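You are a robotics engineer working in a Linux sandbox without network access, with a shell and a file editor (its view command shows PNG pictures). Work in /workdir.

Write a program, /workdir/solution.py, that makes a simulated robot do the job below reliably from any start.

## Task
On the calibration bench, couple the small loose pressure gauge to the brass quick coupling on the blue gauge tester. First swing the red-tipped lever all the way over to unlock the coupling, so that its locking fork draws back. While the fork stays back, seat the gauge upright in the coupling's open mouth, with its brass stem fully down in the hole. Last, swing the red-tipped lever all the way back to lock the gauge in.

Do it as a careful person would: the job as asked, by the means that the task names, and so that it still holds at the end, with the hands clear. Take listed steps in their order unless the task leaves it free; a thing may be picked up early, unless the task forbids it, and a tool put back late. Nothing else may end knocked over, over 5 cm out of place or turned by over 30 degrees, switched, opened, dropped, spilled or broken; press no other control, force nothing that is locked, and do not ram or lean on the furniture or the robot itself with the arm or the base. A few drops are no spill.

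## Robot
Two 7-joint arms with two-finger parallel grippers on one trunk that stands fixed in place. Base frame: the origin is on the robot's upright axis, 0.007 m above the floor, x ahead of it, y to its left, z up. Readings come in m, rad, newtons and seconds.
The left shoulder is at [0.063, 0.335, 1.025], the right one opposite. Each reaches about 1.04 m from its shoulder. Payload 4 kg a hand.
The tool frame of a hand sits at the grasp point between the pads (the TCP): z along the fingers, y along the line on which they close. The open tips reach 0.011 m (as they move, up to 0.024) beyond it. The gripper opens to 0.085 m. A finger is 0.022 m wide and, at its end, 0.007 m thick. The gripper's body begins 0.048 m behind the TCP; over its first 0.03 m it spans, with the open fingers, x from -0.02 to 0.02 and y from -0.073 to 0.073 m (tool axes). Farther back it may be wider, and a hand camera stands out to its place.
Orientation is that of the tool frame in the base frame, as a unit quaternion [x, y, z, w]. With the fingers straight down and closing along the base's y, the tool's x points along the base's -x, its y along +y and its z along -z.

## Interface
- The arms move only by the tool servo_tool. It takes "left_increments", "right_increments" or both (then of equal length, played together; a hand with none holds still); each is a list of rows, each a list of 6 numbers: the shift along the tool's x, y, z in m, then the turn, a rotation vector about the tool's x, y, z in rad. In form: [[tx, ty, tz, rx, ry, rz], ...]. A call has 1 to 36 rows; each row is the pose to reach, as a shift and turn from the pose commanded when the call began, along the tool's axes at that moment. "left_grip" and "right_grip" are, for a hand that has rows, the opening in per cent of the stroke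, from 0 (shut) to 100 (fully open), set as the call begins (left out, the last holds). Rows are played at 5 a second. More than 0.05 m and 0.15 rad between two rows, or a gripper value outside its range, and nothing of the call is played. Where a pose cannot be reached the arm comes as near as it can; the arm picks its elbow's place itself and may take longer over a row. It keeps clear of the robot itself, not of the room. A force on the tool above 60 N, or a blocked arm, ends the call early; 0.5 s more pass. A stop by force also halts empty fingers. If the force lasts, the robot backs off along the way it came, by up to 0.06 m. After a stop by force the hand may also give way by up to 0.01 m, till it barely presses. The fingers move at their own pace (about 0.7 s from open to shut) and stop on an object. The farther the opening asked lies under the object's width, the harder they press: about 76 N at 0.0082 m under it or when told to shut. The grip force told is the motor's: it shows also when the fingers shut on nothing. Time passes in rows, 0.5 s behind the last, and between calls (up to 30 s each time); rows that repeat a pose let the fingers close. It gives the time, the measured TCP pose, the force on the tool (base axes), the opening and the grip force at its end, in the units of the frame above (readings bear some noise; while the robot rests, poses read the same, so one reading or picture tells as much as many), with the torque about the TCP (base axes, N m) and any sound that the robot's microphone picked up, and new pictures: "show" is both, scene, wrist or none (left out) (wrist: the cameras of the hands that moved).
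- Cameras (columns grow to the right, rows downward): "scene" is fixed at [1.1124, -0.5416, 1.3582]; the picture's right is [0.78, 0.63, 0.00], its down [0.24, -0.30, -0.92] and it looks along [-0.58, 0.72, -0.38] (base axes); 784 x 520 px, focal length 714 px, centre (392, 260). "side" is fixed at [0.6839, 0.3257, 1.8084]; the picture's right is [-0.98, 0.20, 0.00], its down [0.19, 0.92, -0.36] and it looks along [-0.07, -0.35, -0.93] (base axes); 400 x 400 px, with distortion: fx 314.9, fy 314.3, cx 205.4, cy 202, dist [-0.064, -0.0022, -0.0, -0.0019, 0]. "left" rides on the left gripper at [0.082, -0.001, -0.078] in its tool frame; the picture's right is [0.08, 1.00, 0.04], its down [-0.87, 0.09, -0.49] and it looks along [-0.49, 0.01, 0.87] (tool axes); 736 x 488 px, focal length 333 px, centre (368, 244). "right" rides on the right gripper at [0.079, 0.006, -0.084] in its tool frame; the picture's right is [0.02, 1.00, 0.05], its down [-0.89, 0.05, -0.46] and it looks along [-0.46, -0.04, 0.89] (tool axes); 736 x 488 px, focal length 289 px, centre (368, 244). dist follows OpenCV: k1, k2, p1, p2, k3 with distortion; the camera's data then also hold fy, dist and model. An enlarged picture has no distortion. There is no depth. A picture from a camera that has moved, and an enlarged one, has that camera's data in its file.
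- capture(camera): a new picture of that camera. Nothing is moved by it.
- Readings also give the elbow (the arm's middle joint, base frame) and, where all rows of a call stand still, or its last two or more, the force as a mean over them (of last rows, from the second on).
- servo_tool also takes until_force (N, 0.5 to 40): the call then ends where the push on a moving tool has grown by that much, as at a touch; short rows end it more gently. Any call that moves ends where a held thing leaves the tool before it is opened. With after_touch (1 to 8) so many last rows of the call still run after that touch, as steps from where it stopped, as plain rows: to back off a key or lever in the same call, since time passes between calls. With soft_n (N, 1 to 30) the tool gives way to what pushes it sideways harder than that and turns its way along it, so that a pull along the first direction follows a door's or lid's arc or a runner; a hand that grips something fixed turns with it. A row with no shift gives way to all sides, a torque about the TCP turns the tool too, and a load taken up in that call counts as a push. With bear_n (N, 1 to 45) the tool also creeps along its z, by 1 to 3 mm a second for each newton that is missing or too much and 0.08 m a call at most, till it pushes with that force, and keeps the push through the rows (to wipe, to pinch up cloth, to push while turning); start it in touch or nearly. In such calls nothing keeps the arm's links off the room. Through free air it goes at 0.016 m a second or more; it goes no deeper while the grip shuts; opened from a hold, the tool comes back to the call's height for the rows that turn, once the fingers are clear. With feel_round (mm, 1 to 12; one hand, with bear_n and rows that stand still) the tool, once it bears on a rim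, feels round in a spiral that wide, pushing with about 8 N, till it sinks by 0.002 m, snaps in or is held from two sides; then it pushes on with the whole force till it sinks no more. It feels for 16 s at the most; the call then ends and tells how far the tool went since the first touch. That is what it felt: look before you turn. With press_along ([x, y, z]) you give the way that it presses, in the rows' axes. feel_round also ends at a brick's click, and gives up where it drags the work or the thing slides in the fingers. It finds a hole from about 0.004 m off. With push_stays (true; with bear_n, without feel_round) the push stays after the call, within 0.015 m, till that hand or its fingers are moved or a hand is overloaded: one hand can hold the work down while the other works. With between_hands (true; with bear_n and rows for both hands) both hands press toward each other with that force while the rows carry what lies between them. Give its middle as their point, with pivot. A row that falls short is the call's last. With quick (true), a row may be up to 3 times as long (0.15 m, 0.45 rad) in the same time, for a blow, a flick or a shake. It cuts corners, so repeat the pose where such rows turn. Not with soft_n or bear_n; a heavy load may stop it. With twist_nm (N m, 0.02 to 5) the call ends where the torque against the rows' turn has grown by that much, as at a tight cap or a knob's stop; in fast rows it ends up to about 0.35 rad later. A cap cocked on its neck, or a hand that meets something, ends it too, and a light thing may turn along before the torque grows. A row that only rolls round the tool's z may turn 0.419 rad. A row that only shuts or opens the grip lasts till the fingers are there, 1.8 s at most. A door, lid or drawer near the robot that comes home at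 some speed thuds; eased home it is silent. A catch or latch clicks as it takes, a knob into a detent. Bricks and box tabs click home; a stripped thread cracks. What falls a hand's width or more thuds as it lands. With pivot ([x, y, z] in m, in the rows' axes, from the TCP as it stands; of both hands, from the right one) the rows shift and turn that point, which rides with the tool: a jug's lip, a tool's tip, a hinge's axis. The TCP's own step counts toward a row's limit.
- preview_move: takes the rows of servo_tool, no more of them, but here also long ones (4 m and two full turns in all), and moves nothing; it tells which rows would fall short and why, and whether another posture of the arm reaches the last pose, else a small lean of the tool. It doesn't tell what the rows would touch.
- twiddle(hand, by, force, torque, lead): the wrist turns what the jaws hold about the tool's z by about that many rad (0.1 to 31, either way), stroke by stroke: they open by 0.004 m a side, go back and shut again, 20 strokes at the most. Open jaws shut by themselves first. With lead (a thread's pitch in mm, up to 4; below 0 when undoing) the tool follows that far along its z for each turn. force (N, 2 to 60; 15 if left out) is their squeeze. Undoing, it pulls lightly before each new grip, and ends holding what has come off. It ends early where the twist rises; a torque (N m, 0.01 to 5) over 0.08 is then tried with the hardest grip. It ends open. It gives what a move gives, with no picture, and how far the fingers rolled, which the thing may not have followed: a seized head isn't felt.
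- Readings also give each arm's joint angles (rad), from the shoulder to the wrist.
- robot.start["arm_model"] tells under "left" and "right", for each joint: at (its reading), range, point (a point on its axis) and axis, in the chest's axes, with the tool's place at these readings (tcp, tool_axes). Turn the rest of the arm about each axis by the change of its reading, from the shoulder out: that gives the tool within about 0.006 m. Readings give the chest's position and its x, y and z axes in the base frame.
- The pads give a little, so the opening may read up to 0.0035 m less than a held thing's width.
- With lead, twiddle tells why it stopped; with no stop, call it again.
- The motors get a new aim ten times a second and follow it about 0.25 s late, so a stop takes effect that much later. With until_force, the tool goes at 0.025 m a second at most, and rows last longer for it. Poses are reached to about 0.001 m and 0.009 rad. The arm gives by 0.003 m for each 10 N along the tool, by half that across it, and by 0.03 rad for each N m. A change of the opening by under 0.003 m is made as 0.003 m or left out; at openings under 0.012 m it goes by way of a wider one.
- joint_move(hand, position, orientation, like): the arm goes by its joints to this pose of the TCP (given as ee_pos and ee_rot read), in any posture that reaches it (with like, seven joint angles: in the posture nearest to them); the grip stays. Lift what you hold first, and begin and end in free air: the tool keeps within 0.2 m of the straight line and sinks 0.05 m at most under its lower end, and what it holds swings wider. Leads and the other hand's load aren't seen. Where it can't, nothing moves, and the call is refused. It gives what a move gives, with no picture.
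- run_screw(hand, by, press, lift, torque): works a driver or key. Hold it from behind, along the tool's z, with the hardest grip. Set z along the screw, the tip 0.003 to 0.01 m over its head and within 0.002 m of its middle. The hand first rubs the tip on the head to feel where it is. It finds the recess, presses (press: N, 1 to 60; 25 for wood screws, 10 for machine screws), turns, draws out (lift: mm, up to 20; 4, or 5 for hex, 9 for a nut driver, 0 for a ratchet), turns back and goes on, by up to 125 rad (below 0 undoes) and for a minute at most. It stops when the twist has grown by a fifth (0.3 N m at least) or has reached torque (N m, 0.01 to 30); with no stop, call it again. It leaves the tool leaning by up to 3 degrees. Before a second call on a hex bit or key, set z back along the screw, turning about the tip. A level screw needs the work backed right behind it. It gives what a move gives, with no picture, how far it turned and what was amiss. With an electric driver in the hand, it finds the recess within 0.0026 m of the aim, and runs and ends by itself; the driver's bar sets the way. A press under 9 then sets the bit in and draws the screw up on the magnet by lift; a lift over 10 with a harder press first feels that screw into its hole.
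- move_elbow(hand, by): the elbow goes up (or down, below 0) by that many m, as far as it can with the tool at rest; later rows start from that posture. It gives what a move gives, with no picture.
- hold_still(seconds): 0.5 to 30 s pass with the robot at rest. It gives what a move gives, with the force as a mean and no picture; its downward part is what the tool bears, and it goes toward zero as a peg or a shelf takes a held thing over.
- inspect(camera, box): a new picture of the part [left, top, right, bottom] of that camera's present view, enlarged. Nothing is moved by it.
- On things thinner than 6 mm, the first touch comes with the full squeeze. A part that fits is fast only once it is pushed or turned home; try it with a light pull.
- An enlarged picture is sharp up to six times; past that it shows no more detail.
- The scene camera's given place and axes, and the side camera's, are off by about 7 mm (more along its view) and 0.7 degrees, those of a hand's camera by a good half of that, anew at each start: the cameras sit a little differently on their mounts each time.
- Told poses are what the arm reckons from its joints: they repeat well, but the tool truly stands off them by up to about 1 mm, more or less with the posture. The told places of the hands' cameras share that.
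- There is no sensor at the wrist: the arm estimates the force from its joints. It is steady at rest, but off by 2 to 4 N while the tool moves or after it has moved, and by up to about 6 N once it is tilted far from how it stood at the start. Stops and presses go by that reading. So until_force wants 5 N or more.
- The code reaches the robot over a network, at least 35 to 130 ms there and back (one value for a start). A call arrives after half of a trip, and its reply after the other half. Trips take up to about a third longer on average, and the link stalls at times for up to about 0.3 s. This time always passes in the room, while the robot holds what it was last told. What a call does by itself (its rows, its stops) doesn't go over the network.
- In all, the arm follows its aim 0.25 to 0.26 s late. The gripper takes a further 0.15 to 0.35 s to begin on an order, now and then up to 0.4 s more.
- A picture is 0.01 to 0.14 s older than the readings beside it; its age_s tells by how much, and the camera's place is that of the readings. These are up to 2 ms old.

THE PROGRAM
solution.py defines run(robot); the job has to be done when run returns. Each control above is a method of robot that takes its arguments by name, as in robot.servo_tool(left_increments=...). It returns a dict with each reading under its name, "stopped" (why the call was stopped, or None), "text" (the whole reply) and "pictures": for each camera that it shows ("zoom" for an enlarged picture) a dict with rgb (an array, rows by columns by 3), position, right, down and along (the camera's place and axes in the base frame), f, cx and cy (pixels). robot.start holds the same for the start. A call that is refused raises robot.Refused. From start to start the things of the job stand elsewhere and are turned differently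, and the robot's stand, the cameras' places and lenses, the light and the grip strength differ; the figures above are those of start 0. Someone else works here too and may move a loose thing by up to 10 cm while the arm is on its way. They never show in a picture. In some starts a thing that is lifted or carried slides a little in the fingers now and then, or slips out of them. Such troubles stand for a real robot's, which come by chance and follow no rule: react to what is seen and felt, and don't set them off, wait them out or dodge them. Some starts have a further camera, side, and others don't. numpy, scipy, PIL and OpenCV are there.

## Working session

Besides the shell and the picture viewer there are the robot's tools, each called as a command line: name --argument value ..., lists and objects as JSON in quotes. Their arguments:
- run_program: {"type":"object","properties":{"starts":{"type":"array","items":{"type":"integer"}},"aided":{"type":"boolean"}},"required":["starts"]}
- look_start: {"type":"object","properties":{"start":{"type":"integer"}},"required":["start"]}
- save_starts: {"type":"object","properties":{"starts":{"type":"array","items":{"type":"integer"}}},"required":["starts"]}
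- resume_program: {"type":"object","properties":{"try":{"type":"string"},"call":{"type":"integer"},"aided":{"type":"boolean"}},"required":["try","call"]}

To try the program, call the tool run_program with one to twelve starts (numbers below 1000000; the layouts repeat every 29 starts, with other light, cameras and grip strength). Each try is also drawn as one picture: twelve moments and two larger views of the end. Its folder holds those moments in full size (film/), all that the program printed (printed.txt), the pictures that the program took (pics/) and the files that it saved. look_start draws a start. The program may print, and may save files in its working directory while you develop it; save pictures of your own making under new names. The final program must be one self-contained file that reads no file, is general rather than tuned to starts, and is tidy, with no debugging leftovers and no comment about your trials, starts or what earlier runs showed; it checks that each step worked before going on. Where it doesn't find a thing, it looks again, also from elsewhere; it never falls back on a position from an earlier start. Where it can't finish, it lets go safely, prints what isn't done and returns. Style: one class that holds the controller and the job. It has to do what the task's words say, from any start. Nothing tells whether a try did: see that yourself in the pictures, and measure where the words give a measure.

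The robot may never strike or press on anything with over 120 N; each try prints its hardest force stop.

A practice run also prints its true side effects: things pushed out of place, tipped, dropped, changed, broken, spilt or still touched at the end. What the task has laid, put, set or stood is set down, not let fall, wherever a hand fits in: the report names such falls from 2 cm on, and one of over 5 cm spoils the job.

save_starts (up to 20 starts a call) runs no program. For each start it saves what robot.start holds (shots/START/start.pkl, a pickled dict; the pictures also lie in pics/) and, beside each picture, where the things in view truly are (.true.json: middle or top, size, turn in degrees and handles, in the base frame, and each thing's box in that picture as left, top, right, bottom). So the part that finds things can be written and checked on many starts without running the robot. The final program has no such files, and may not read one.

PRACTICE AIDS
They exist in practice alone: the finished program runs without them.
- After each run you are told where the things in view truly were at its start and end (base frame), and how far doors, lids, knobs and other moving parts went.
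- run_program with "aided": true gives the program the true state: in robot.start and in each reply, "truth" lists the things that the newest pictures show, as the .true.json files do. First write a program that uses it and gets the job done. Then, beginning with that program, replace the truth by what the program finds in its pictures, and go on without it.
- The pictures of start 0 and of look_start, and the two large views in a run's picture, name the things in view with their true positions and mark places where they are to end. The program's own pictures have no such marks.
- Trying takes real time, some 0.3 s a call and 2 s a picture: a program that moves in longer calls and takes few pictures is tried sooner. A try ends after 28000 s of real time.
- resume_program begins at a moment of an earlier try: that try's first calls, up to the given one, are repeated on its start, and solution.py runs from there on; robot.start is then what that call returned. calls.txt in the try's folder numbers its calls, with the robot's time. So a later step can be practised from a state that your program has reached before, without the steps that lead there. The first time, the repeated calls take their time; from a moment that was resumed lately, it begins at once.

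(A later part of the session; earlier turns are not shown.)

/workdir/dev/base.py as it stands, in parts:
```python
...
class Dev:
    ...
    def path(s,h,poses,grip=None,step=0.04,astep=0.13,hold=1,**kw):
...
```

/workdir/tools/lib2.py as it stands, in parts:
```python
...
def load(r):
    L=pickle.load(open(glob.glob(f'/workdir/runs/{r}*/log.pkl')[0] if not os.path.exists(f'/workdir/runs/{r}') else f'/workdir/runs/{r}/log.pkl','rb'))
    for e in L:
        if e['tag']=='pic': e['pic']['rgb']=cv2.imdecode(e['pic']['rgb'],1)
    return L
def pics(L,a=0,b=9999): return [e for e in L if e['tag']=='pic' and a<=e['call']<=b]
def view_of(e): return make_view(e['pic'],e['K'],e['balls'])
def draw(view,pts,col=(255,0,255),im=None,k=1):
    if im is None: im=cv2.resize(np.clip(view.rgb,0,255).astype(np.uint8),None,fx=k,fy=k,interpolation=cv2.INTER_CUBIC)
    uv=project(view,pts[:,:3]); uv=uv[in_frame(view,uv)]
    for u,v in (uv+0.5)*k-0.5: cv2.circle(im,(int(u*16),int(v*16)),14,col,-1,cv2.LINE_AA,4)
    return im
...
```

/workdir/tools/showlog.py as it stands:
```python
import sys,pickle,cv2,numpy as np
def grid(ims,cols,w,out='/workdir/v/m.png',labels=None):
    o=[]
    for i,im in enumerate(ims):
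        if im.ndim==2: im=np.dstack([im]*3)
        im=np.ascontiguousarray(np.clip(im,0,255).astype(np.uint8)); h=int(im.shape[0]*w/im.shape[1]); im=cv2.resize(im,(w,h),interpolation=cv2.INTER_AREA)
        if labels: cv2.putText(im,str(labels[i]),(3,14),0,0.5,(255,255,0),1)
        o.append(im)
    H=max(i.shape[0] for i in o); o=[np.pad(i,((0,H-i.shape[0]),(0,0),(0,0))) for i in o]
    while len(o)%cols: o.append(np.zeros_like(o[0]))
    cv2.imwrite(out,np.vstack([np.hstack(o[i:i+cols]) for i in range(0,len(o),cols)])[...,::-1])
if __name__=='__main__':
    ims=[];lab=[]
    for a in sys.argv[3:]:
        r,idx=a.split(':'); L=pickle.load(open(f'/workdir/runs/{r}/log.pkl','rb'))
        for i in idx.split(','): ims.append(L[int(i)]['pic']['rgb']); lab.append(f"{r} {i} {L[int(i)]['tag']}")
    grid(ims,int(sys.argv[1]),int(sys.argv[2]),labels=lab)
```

run_program --starts '[11,20,27,28,30,31,32,36]' --aided true

```text
start 11: the program ran to its end; ended at 907 s after 499 calls; force stops 0; side effects: gauge was dropped, not set down; picture: runs/024_start11/film.png
truly, at the start (base frame, m): gauge comparator port lock middle [0.775, 0.052, 0.938], turned to 80.0 degrees (shut 0.0, open 80.0); pressure gauge middle [0.612, -0.091, 0.899], turned -178.0 degrees; gauge comparator test port top [0.804, 0.11, 0.948], turned -87.0 degrees; gauge comparator screw pump middle [0.544, 0.195, 0.99], turned to -0.0 degrees (shut 0.0, open 3600.0); gauge comparator vent valve middle [0.676, 0.313, 0.916], turned to 0.0 degrees (shut 0.0, open 90.0); temperature probe middle [0.653, -0.21, 0.926], turned -87.0 degrees; temperature probe middle [0.657, -0.28, 0.926], turned -87.0 degrees; gauge comparator locking fork middle [0.804, 0.122, 0.958], slid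 to 0.018 (shut 0.0, open 0.018); temperature probe middle [0.661, -0.349, 0.926], turned -87.0 degrees
truly, at the end (base frame, m): gauge comparator port lock middle [0.808, 0.054, 0.966], turned to 0.1 degrees (shut 0.0, open 80.0); pressure gauge middle [0.176, -0.093, 0.058], turned -72.0 degrees; gauge comparator test port top [0.804, 0.11, 0.948], turned -87.0 degrees; temperature probe middle [0.661, -0.349, 0.926], turned -87.0 degrees; temperature probe middle [0.657, -0.28, 0.926], turned -87.0 degrees; temperature probe middle [0.653, -0.21, 0.926], turned -87.0 degrees; gauge comparator screw pump middle [0.544, 0.195, 0.99], turned to -0.0 degrees (shut 0.0, open 3600.0)
truly, parts that move: gauge comparator port lock turns from 0 (shut) to 80 (open) degrees: 80 at the start, -0 to 80 on the way, 0.1 at the end; gauge comparator screw pump turns from 0 (shut) to 3600 (open) degrees: -0 at the start, -0 to -0 on the way, -0 at the end; gauge comparator vent valve turns from 0 (shut) to 90 (open) degrees: 0 at the start, 0 to 0 on the way, 0 at the end; gauge comparator locking fork slides from 0 (shut) to 18 (open) mm: 18 at the start, -0 to 18 on the way, 0 at the end; dry block calibrator power switch turns from 0 (shut) to 56 (open) degrees: -0 at the start, -0 to -0 on the way, -0 at the end; dry block calibrator heat knob turns from 0 (shut) to 120 (open) degrees: 0 at the start, 0 to 0 on the way, 0 at the end; calibration bench gauges drawer slides from 0 (shut) to 326 (open) mm: 0 at the start, 0 to 0 on the way, 0 at the end; vibration calibrator power switch turns from 0 (shut) to 56 (open) degrees: -0 at the start, -0 to -0 on the way, -0 at the end
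Not done: seating the gauge, locking the gauge in (the gauge is not in sight).

start 20: the program ran to its end; ended at 925 s after 497 calls; force stops 0; side effects: gauge on the floor; picture: runs/024_start20/film.png
truly, at the start (base frame, m): gauge comparator port lock middle [0.773, -0.03, 0.947], turned to 80.0 degrees (shut 0.0, open 80.0); pressure gauge middle [0.612, -0.009, 0.907], turned -126.0 degrees; gauge comparator test port top [0.806, 0.026, 0.956], turned -91.0 degrees; gauge comparator screw pump middle [0.552, 0.128, 0.998], turned to -0.0 degrees (shut 0.0, open 3600.0); gauge comparator vent valve middle [0.692, 0.237, 0.924], turned to 0.0 degrees (shut 0.0, open 90.0); temperature probe middle [0.633, -0.283, 0.934], turned -91.0 degrees; temperature probe middle [0.632, -0.353, 0.934], turned -91.0 degrees; gauge comparator locking fork middle [0.806, 0.038, 0.966], slid to 0.018 (shut 0.0, open 0.018); temperature probe middle [0.632, -0.423, 0.934], turned -91.0 degrees
truly, at the end (base frame, m): gauge comparator port lock middle [0.805, -0.03, 0.975], turned to 0.0 degrees (shut 0.0, open 80.0); pressure gauge middle [0.503, -0.506, 0.018], turned -172.0 degrees; gauge comparator test port top [0.806, 0.026, 0.956], turned -91.0 degrees; temperature probe middle [0.632, -0.423, 0.934], turned -91.0 degrees; temperature probe middle [0.632, -0.353, 0.934], turned -91.0 degrees; temperature probe middle [0.633, -0.283, 0.934], turned -91.0 degrees
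truly, parts that move: gauge comparator port lock turns from 0 (shut) to 80 (open) degrees: 80 at the start, 0 to 80 on the way, 0 at the end; gauge comparator screw pump turns from 0 (shut) to 3600 (open) degrees: -0 at the start, -0 to -0 on the way, -0 at the end; gauge comparator vent valve turns from 0 (shut) to 90 (open) degrees: 0 at the start, 0 to 0 on the way, 0 at the end; gauge comparator locking fork slides from 0 (shut) to 18 (open) mm: 18 at the start, 0 to 18 on the way, 0 at the end; dry block calibrator power switch turns from 0 (shut) to 56 (open) degrees: -0 at the start, -0 to -0 on the way, -0 at the end; dry block calibrator heat knob turns from 0 (shut) to 120 (open) degrees: 0 at the start, 0 to 0 on the way, 0 at the end; calibration bench gauges drawer slides from 0 (shut) to 326 (open) mm: 0 at the start, 0 to 0 on the way, 0 at the end; vibration calibrator power switch turns from 0 (shut) to 56 (open) degrees: -0 at the start, -0 to -0 on the way, -0 at the end
Not done: seating the gauge, locking the gauge in (the gauge is not in sight).

start 27: the program ran to its end; ended at 250 s after 117 calls; force stops 0; side effects: comparator crank was changed; comparator crank is still touched; picture: runs/024_start27/film.png
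truly, at the start (base frame, m): gauge comparator port lock middle [0.875, 0.077, 0.943], turned to 80.0 degrees (shut 0.0, open 80.0); pressure gauge middle [0.921, -0.102, 0.903], turned -40.0 degrees; gauge comparator test port top [0.903, 0.136, 0.952], turned -85.0 degrees; gauge comparator screw pump middle [0.641, 0.215, 0.995], turned to -0.0 degrees (shut 0.0, open 3600.0); temperature probe middle [0.777, -0.18, 0.93], turned -61.0 degrees; temperature probe middle [0.783, -0.246, 0.93], turned -104.0 degrees; temperature probe middle [0.769, -0.326, 0.93], turned -85.0 degrees; gauge comparator vent valve middle [0.77, 0.336, 0.92], turned to 0.0 degrees (shut 0.0, open 90.0)
truly, at the end (base frame, m): gauge comparator port lock middle [0.908, 0.08, 0.971], turned to 0.0 degrees (shut 0.0, open 80.0); pressure gauge middle [0.909, -0.016, 0.879], turned -40.0 degrees; gauge comparator test port top [0.903, 0.136, 0.952], turned -85.0 degrees; temperature probe middle [0.777, -0.18, 0.93], turned -61.0 degrees; dry block calibrator power switch middle [0.883, -0.205, 0.902], turned to -0.0 degrees (shut 0.0, open 56.0); temperature probe middle [0.783, -0.246, 0.93], turned -104.0 degrees; dry block calibrator heat knob middle [0.892, -0.268, 0.904], turned to 0.0 degrees (shut 0.0, open 120.0); gauge comparator locking fork middle [0.901, 0.166, 0.962], slid to 0.0 (shut 0.0, open 0.018); calibration bench gauges drawer middle [0.82, -0.021, 0.72], slid to 0.0 (shut 0.0, open 0.326); temperature probe middle [0.769, -0.326, 0.93], turned -85.0 degrees; gauge comparator screw pump middle [0.64, 0.227, 0.992], turned to 21.9 degrees (shut 0.0, open 3600.0); calibration bench sensors drawer middle [0.775, -0.025, 0.587], slid to 0.0451 (shut 0.0, open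 0.326); gauge comparator vent valve middle [0.77, 0.336, 0.92], turned to 0.0 degrees (shut 0.0, open 90.0); thirty centimetre pitot tube middle [0.835, -0.049, 0.56], turned 1.0 degrees; dry block calibrator cord middle [1.233, -0.295, 0.88]
truly, parts that move: gauge comparator port lock turns from 0 (shut) to 80 (open) degrees: 80 at the start, -0 to 80 on the way, 0 at the end; gauge comparator screw pump turns from 0 (shut) to 3600 (open) degrees: -0 at the start, -0 to 21.9 on the way, 21.9 at the end; gauge comparator vent valve turns from 0 (shut) to 90 (open) degrees: 0 at the start, 0 to 0 on the way, 0 at the end; dry block calibrator power switch turns from 0 (shut) to 56 (open) degrees: -0 at the start, -0 to -0 on the way, -0 at the end; dry block calibrator heat knob turns from 0 (shut) to 120 (open) degrees: 0 at the start, 0 to 0 on the way, 0 at the end; gauge comparator locking fork slides from 0 (shut) to 18 (open) mm: 18 at the start, -0 to 18 on the way, 0 at the end; calibration bench gauges drawer slides from 0 (shut) to 326 (open) mm: 0 at the start, 0 to 0 on the way, 0 at the end; calibration bench sensors drawer slides from 0 (shut) to 326 (open) mm: 45.1 at the start, 45.1 to 45.1 on the way, 45.1 at the end
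Not done: seating the gauge, locking the gauge in (the left hand has no free way back).
Not done: drawing the hands back.

start 28: the program ran to its end; ended at 340 s after 176 calls; force stops 0; side effects: none; picture: runs/024_start28/film.png
truly, at the start (base frame, m): gauge comparator port lock middle [0.892, -0.089, 0.933], turned to 80.0 degrees (shut 0.0, open 80.0); pressure gauge middle [0.927, -0.222, 0.893], turned 136.0 degrees; gauge comparator test port top [0.929, -0.036, 0.942], turned -94.0 degrees; gauge comparator screw pump middle [0.682, 0.084, 0.984], turned to -0.0 degrees (shut 0.0, open 3600.0); temperature probe middle [0.714, -0.28, 0.92], turned -79.0 degrees; temperature probe middle [0.702, -0.403, 0.92], turned -109.0 degrees
truly, at the end (base frame, m): gauge comparator port lock middle [0.924, -0.092, 0.96], turned to 0.0 degrees (shut 0.0, open 80.0); pressure gauge middle [0.91, -0.262, 0.854], turned -180.0 degrees; gauge comparator test port top [0.929, -0.036, 0.942], turned -94.0 degrees; temperature probe middle [0.702, -0.403, 0.92], turned -109.0 degrees; temperature probe middle [0.716, -0.5, 0.92], turned -100.0 degrees; temperature probe middle [0.714, -0.28, 0.92], turned -79.0 degrees
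truly, parts that move: gauge comparator port lock turns from 0 (shut) to 80 (open) degrees: 80 at the start, 0 to 80 on the way, 0 at the end; gauge comparator screw pump turns from 0 (shut) to 3600 (open) degrees: -0 at the start, -0 to -0 on the way, -0 at the end; dry block calibrator power switch turns from 0 (shut) to 56 (open) degrees: -0 at the start, -0 to -0 on the way, -0 at the end; dry block calibrator heat knob turns from 0 (shut) to 120 (open) degrees: 0 at the start, 0 to 0 on the way, 0 at the end; gauge comparator locking fork slides from 0 (shut) to 18 (open) mm: 18 at the start, 0 to 18 on the way, 0 at the end; calibration bench gauges drawer slides from 0 (shut) to 326 (open) mm: 56 at the start, 56 to 56 on the way, 56 at the end; gauge comparator vent valve turns from 0 (shut) to 90 (open) degrees: 0 at the start, 0 to 0 on the way, 0 at the end; vibration calibrator power switch turns from 0 (shut) to 56 (open) degrees: -0 at the start, -0 to -0 on the way, -0 at the end
Not done: seating the gauge, locking the gauge in (no grip on the gauge is free).

start 30: the program ran to its end; ended at 321 s after 173 calls; force stops 0; side effects: none; picture: runs/024_start30/film.png
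truly, at the start (base frame, m): gauge comparator port lock middle [0.812, 0.179, 0.933], turned to 80.0 degrees (shut 0.0, open 80.0); pressure gauge middle [0.838, 0.128, 0.893], turned 21.0 degrees; gauge comparator test port top [0.841, 0.237, 0.942], turned -86.0 degrees; gauge comparator screw pump middle [0.58, 0.321, 0.984], turned to -0.0 degrees (shut 0.0, open 3600.0); temperature probe middle [0.691, -0.083, 0.92], turned -86.0 degrees; temperature probe middle [0.696, -0.153, 0.92], turned -86.0 degrees; temperature probe middle [0.7, -0.223, 0.92], turned -86.0 degrees
truly, at the end (base frame, m): gauge comparator port lock middle [0.845, 0.181, 0.961], turned to 0.1 degrees (shut 0.0, open 80.0); pressure gauge middle [1.037, 0.133, 0.854], turned 83.0 degrees; gauge comparator test port top [0.841, 0.237, 0.942], turned -86.0 degrees; gauge comparator screw pump middle [0.58, 0.321, 0.984], turned to -0.0 degrees (shut 0.0, open 3600.0); temperature probe middle [0.7, -0.223, 0.92], turned -86.0 degrees
truly, parts that move: gauge comparator port lock turns from 0 (shut) to 80 (open) degrees: 80 at the start, -0 to 80 on the way, 0.1 at the end; gauge comparator screw pump turns from 0 (shut) to 3600 (open) degrees: -0 at the start, -0 to -0 on the way, -0 at the end; gauge comparator locking fork slides from 0 (shut) to 18 (open) mm: 18 at the start, -0 to 18 on the way, 0 at the end; gauge comparator vent valve turns from 0 (shut) to 90 (open) degrees: 0 at the start, 0 to 0 on the way, 0 at the end; dry block calibrator power switch turns from 0 (shut) to 56 (open) degrees: -0 at the start, -0 to -0 on the way, -0 at the end; dry block calibrator heat knob turns from 0 (shut) to 120 (open) degrees: 0 at the start, 0 to 0 on the way, 0 at the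 end; calibration bench gauges drawer slides from 0 (shut) to 326 (open) mm: 0 at the start, 0 to 0 on the way, 0 at the end; calibration bench sensors drawer slides from 0 (shut) to 326 (open) mm: 0 at the start, 0 to 0 on the way, 0 at the end
Not done: seating the gauge, locking the gauge in (no grip on the gauge is free).

start 31: the program ran to its end; ended at 437 s after 231 calls; force stops 0; side effects: none; picture: runs/024_start31/film.png
truly, at the start (base frame, m): gauge comparator port lock middle [0.855, -0.12, 0.934], turned to 80.0 degrees (shut 0.0, open 80.0); pressure gauge middle [0.714, -0.054, 0.894], turned -121.0 degrees; gauge comparator test port top [0.893, -0.068, 0.943], turned -96.0 degrees; gauge comparator screw pump middle [0.65, 0.058, 0.985], turned to -0.0 degrees (shut 0.0, open 3600.0); temperature probe middle [0.662, -0.35, 0.921], turned -117.0 degrees
truly, at the end (base frame, m): gauge comparator port lock middle [0.855, -0.12, 0.934], turned to 80.0 degrees (shut 0.0, open 80.0); pressure gauge middle [0.893, -0.068, 0.994], turned 134.0 degrees; gauge comparator test port top [0.893, -0.068, 0.943], turned -96.0 degrees; temperature probe middle [0.662, -0.35, 0.921], turned -117.0 degrees; temperature probe middle [0.692, -0.532, 0.921], turned -94.0 degrees; temperature probe middle [0.708, -0.393, 0.921], turned -141.0 degrees
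truly, parts that move: gauge comparator port lock turns from 0 (shut) to 80 (open) degrees: 80 at the start, -0 to 80 on the way, 80 at the end; gauge comparator screw pump turns from 0 (shut) to 3600 (open) degrees: -0 at the start, -0 to -0 on the way, -0 at the end; dry block calibrator power switch turns from 0 (shut) to 56 (open) degrees: -0 at the start, -0 to -0 on the way, -0 at the end; gauge comparator locking fork slides from 0 (shut) to 18 (open) mm: 18 at the start, 0 to 18 on the way, 18 at the end; dry block calibrator heat knob turns from 0 (shut) to 120 (open) degrees: 0 at the start, 0 to 0 on the way, 0 at the end; calibration bench gauges drawer slides from 0 (shut) to 326 (open) mm: 56 at the start, 56 to 56 on the way, 56 at the end; gauge comparator vent valve turns from 0 (shut) to 90 (open) degrees: 0 at the start, 0 to 0 on the way, 0 at the end; calibration bench sensors drawer slides from 0 (shut) to 326 (open) mm: 0 at the start, 0 to 0 on the way, 0 at the end

start 32: the program ran to its end; ended at 379 s after 192 calls; force stops 0; side effects: none; picture: runs/024_start32/film.png
truly, at the start (base frame, m): gauge comparator port lock middle [0.791, 0.083, 0.938], turned to 80.0 degrees (shut 0.0, open 80.0); pressure gauge middle [0.643, 0.063, 0.898], turned -79.0 degrees; gauge comparator test port top [0.819, 0.141, 0.947], turned -86.0 degrees; temperature probe middle [0.673, -0.18, 0.925], turned -86.0 degrees; temperature probe middle [0.678, -0.25, 0.925], turned -86.0 degrees; gauge comparator screw pump middle [0.558, 0.222, 0.989], turned to -0.0 degrees (shut 0.0, open 3600.0); temperature probe middle [0.683, -0.32, 0.925], turned -86.0 degrees
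truly, at the end (base frame, m): gauge comparator port lock middle [0.823, 0.085, 0.965], turned to 0.0 degrees (shut 0.0, open 80.0); pressure gauge middle [0.602, 0.203, 0.859], turned -33.0 degrees; gauge comparator test port top [0.819, 0.141, 0.947], turned -86.0 degrees; temperature probe middle [0.683, -0.32, 0.925], turned -86.0 degrees; temperature probe middle [0.678, -0.25, 0.925], turned -86.0 degrees; gauge comparator screw pump middle [0.558, 0.222, 0.989], turned to -0.0 degrees (shut 0.0, open 3600.0); temperature probe middle [0.673, -0.18, 0.925], turned -86.0 degrees
truly, parts that move: gauge comparator port lock turns from 0 (shut) to 80 (open) degrees: 80 at the start, -0 to 80 on the way, 0 at the end; gauge comparator screw pump turns from 0 (shut) to 3600 (open) degrees: -0 at the start, -0 to -0 on the way, -0 at the end; gauge comparator vent valve turns from 0 (shut) to 90 (open) degrees: 0 at the start, 0 to 0 on the way, 0 at the end; dry block calibrator power switch turns from 0 (shut) to 56 (open) degrees: -0 at the start, -0 to -0 on the way, -0 at the end; dry block calibrator heat knob turns from 0 (shut) to 120 (open) degrees: 0 at the start, 0 to 0 on the way, 0 at the end; gauge comparator locking fork slides from 0 (shut) to 18 (open) mm: 18 at the start, -0 to 18 on the way, 0 at the end; calibration bench gauges drawer slides from 0 (shut) to 326 (open) mm: 0 at the start, 0 to 0 on the way, 0 at the end
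Not done: seating the gauge, locking the gauge in (no grip on the gauge is free).

start 36: the program ran to its end; ended at 950 s after 511 calls; force stops 0; side effects: gauge on the floor; picture: runs/024_start36/film.png
truly, at the start (base frame, m): gauge comparator port lock middle [0.798, 0.006, 0.937], turned to 80.0 degrees (shut 0.0, open 80.0); pressure gauge middle [0.591, -0.194, 0.897], turned 124.0 degrees; gauge comparator test port top [0.827, 0.064, 0.946], turned -86.0 degrees; gauge comparator screw pump middle [0.566, 0.146, 0.988], turned to -0.0 degrees (shut 0.0, open 3600.0); gauge comparator vent valve middle [0.696, 0.265, 0.914], turned to 0.0 degrees (shut 0.0, open 90.0); temperature probe middle [0.684, -0.225, 0.924], turned -47.0 degrees; gauge comparator locking fork middle [0.826, 0.076, 0.956], slid to 0.018 (shut 0.0, open 0.018)
truly, at the end (base frame, m): gauge comparator port lock middle [0.83, 0.008, 0.964], turned to 0.1 degrees (shut 0.0, open 80.0); pressure gauge middle [-0.497, -0.337, 0.008], turned -23.0 degrees; gauge comparator test port top [0.827, 0.064, 0.946], turned -86.0 degrees; temperature probe middle [0.687, -0.397, 0.924], turned -86.0 degrees; temperature probe middle [0.701, -0.329, 0.924], turned -114.0 degrees; temperature probe middle [0.684, -0.225, 0.924], turned -47.0 degrees
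truly, parts that move: gauge comparator port lock turns from 0 (shut) to 80 (open) degrees: 80 at the start, -0 to 80 on the way, 0.1 at the end; gauge comparator screw pump turns from 0 (shut) to 3600 (open) degrees: -0 at the start, -0 to -0 on the way, -0 at the end; gauge comparator vent valve turns from 0 (shut) to 90 (open) degrees: 0 at the start, 0 to 0 on the way, 0 at the end; gauge comparator locking fork slides from 0 (shut) to 18 (open) mm: 18 at the start, -0 to 18 on the way, 0 at the end; dry block calibrator power switch turns from 0 (shut) to 56 (open) degrees: -0 at the start, -0 to -0 on the way, -0 at the end; dry block calibrator heat knob turns from 0 (shut) to 120 (open) degrees: 0 at the start, 0 to 0 on the way, 0 at the end; calibration bench gauges drawer slides from 0 (shut) to 326 (open) mm: 0 at the start, 0 to 0 on the way, 0 at the end; calibration bench sensors drawer slides from 0 (shut) to 326 (open) mm: 31.4 at the start, 31.4 to 31.4 on the way, 31.4 at the end
Not done: seating the gauge, locking the gauge in (the gauge is not in sight).
```

```bash
cd /workdir; sed -n '/STEP seating/,$p' runs/024_start27/notes.txt | grep -v -E "probe|vantage" | cut -c1-190 | head -24; echo; sed -n '/STEP seating/,/LOST/p' runs/023_start27/notes.txt | grep -v -E "probe|vantage" | cut -c1-150 | head -12
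```

```text
199/98 STEP seating the gauge
199/98 pick left 0.024 0 cost 0.895 (az -40 tilt 80 roll 0) seat (az 5 tilt 80 roll 0)
221/102   arm right [-0.1 -0.2 0.1 1.5 -0.0 1.0 0.0] elbow z 144.0 off 0.408 0.25
234/109   arm left [0.2 1.2 -0.5 0.9 0.9 -0.3 -0.3] elbow z 116.2 off 2.7 0.566
234/110 last look 4 0.543 [0.2 0.5 0.3]
240/112 hold 0.0241 44.3 [0.2 1.1 -3.1] [0.6 0.5 0.0]
243/114 FORCED DROP
246/115 LOST None 0.0285 {'name': 'pressure gauge', 'centre': [0.909, -0.016, 0.879], 'size': [0.068, 0.024, 0.102], 'yaw': -40.0, 'tilt': 66, 'foot_top_z': [0.828, 0.931], 't': 115}
250/117 SETBACK the gauge slipped out of the fingers
250/117 STEP seating the gauge
250/117 SETBACK the left hand has no free way back
250/117 STEP seating the gauge
250/117 SETBACK the left hand has no free way back

193/98 STEP seating the gauge
193/98 pick left 0.024 0 cost 0.909 (az -40 tilt 80 roll 0) seat (az 5 tilt 80 roll -0)
211/102   arm right [-0.1 -0.2 0.0 1.5 0.0 1.0 0.0] elbow z 144.0 off 0.8 0.238
224/109   arm left [0.2 1.3 -0.6 0.9 0.9 -0.3 -0.3] elbow z 115.9 off 1.7 0.37
224/110 last look 4 0.519 [0.0 0.7 0.0]
230/112 hold 0.0241 44.6 [-0.4 1.4 -3.4] [0.0 -0.1 0.5]
232/114 load 0.457 at [-3.3 -237.9 127.4] tilt 0.147 yaw 139.3 off [-1.9 1.6 0.3] foot [-1.9 1.6 0.3] | err [-1.5 0.5 -0.6] tilt 0 yaw -41.0
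237/117 FORCED DROP 4 [-0.4 -66.1 242.0]
239/118 LOST None 0.0281 {'name': 'pressure gauge', 'centre': [0.12, -0.709, 0.074], 'size': [0.068, 0.024, 0.102], 'yaw': -72.0, 'tilt': 66, 'foot_to
258/124 STEP seating the gauge
264/128   arm left [0.1 0.4 -0.3 1.4 0.2 0.6 -0.2] elbow z 141.7 off 2.3 0.385
266/131   arm left [1.2 0.5 0.8 1.7 0.6 0.3 -1.1] elbow z 139.4 off 1.2 0.175
```

View /workdir/runs/024_start27/film.png

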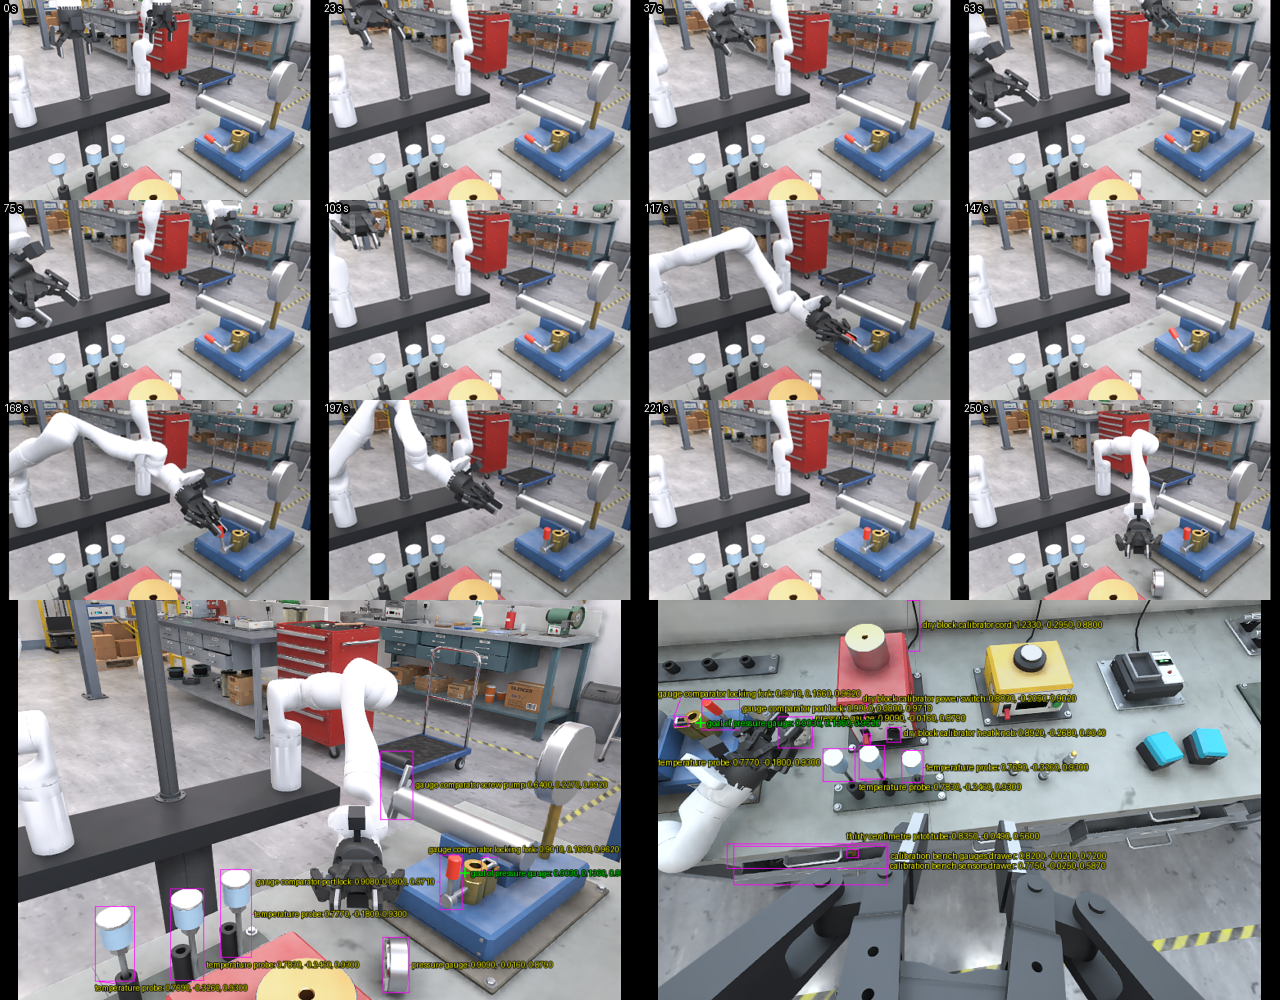

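```bash
cd /workdir; for s in 28 30 32; do grep -E " fine | rough " runs/024_start$s/notes.txt | tail -2 | cut -c1-150; done; python3 - <<'E'
import sys; sys.path.insert(0,'tools')
from lib2 import *
ims=[]
for s in (28,30,32):
    L=load(f'024_start{s}'); P=pics(L)
    for e in (P[-7],P[-1]):
        v=view_of(e); C=L[-1]['clutter']; 
        top=C[np.argsort(-C[:,2])]; top=top[np.unique(np.rint(top[:,:2]/.003),axis=0,return_index=True)[1]]
        ims.append(cv2.resize(draw(v,top),(640,424)))
cv2.imwrite('v/m.png',np.vstack([np.hstack(ims[i:i+2]) for i in (0,2,4)])[...,::-1])
E
```

```text
301/163 rough 0.434 at [1.7 -242.9 13.6] tilt 89.5 yaw 157.4 | err [-5.7 -33.5 1.3] tilt 90 yaw -180.0
332/173 fine 0.479 at [0.9 -243.0 11.3] tilt 90.7 yaw 0.0114 stem 0.366 | err [0.0 -0.9 -0.6] tilt 90 yaw -180.0
291/160 rough 0.423 at [173.5 -112.8 7.5] tilt 88.8 yaw -170.1 | err [-13.6 -15.7 -3.1] tilt 90 yaw 83.0
315/171 fine 0.509 at [172.8 -112.1 11.0] tilt 89.8 yaw -96.7 stem 0.407 | err [-0.4 -0.2 0.7] tilt 90 yaw 83.0
327/176 rough 0.445 at [-201.5 90.0 12.4] tilt 87.7 yaw 159.9 | err [3.5 -2.0 -0.2] tilt 90 yaw -33.0
359/188 fine 0.551 at [-201.1 88.9 11.4] tilt 90.0 yaw 147.5 stem 0.315 | err [0.7 -1.4 -0.4] tilt 90 yaw -33.0
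```

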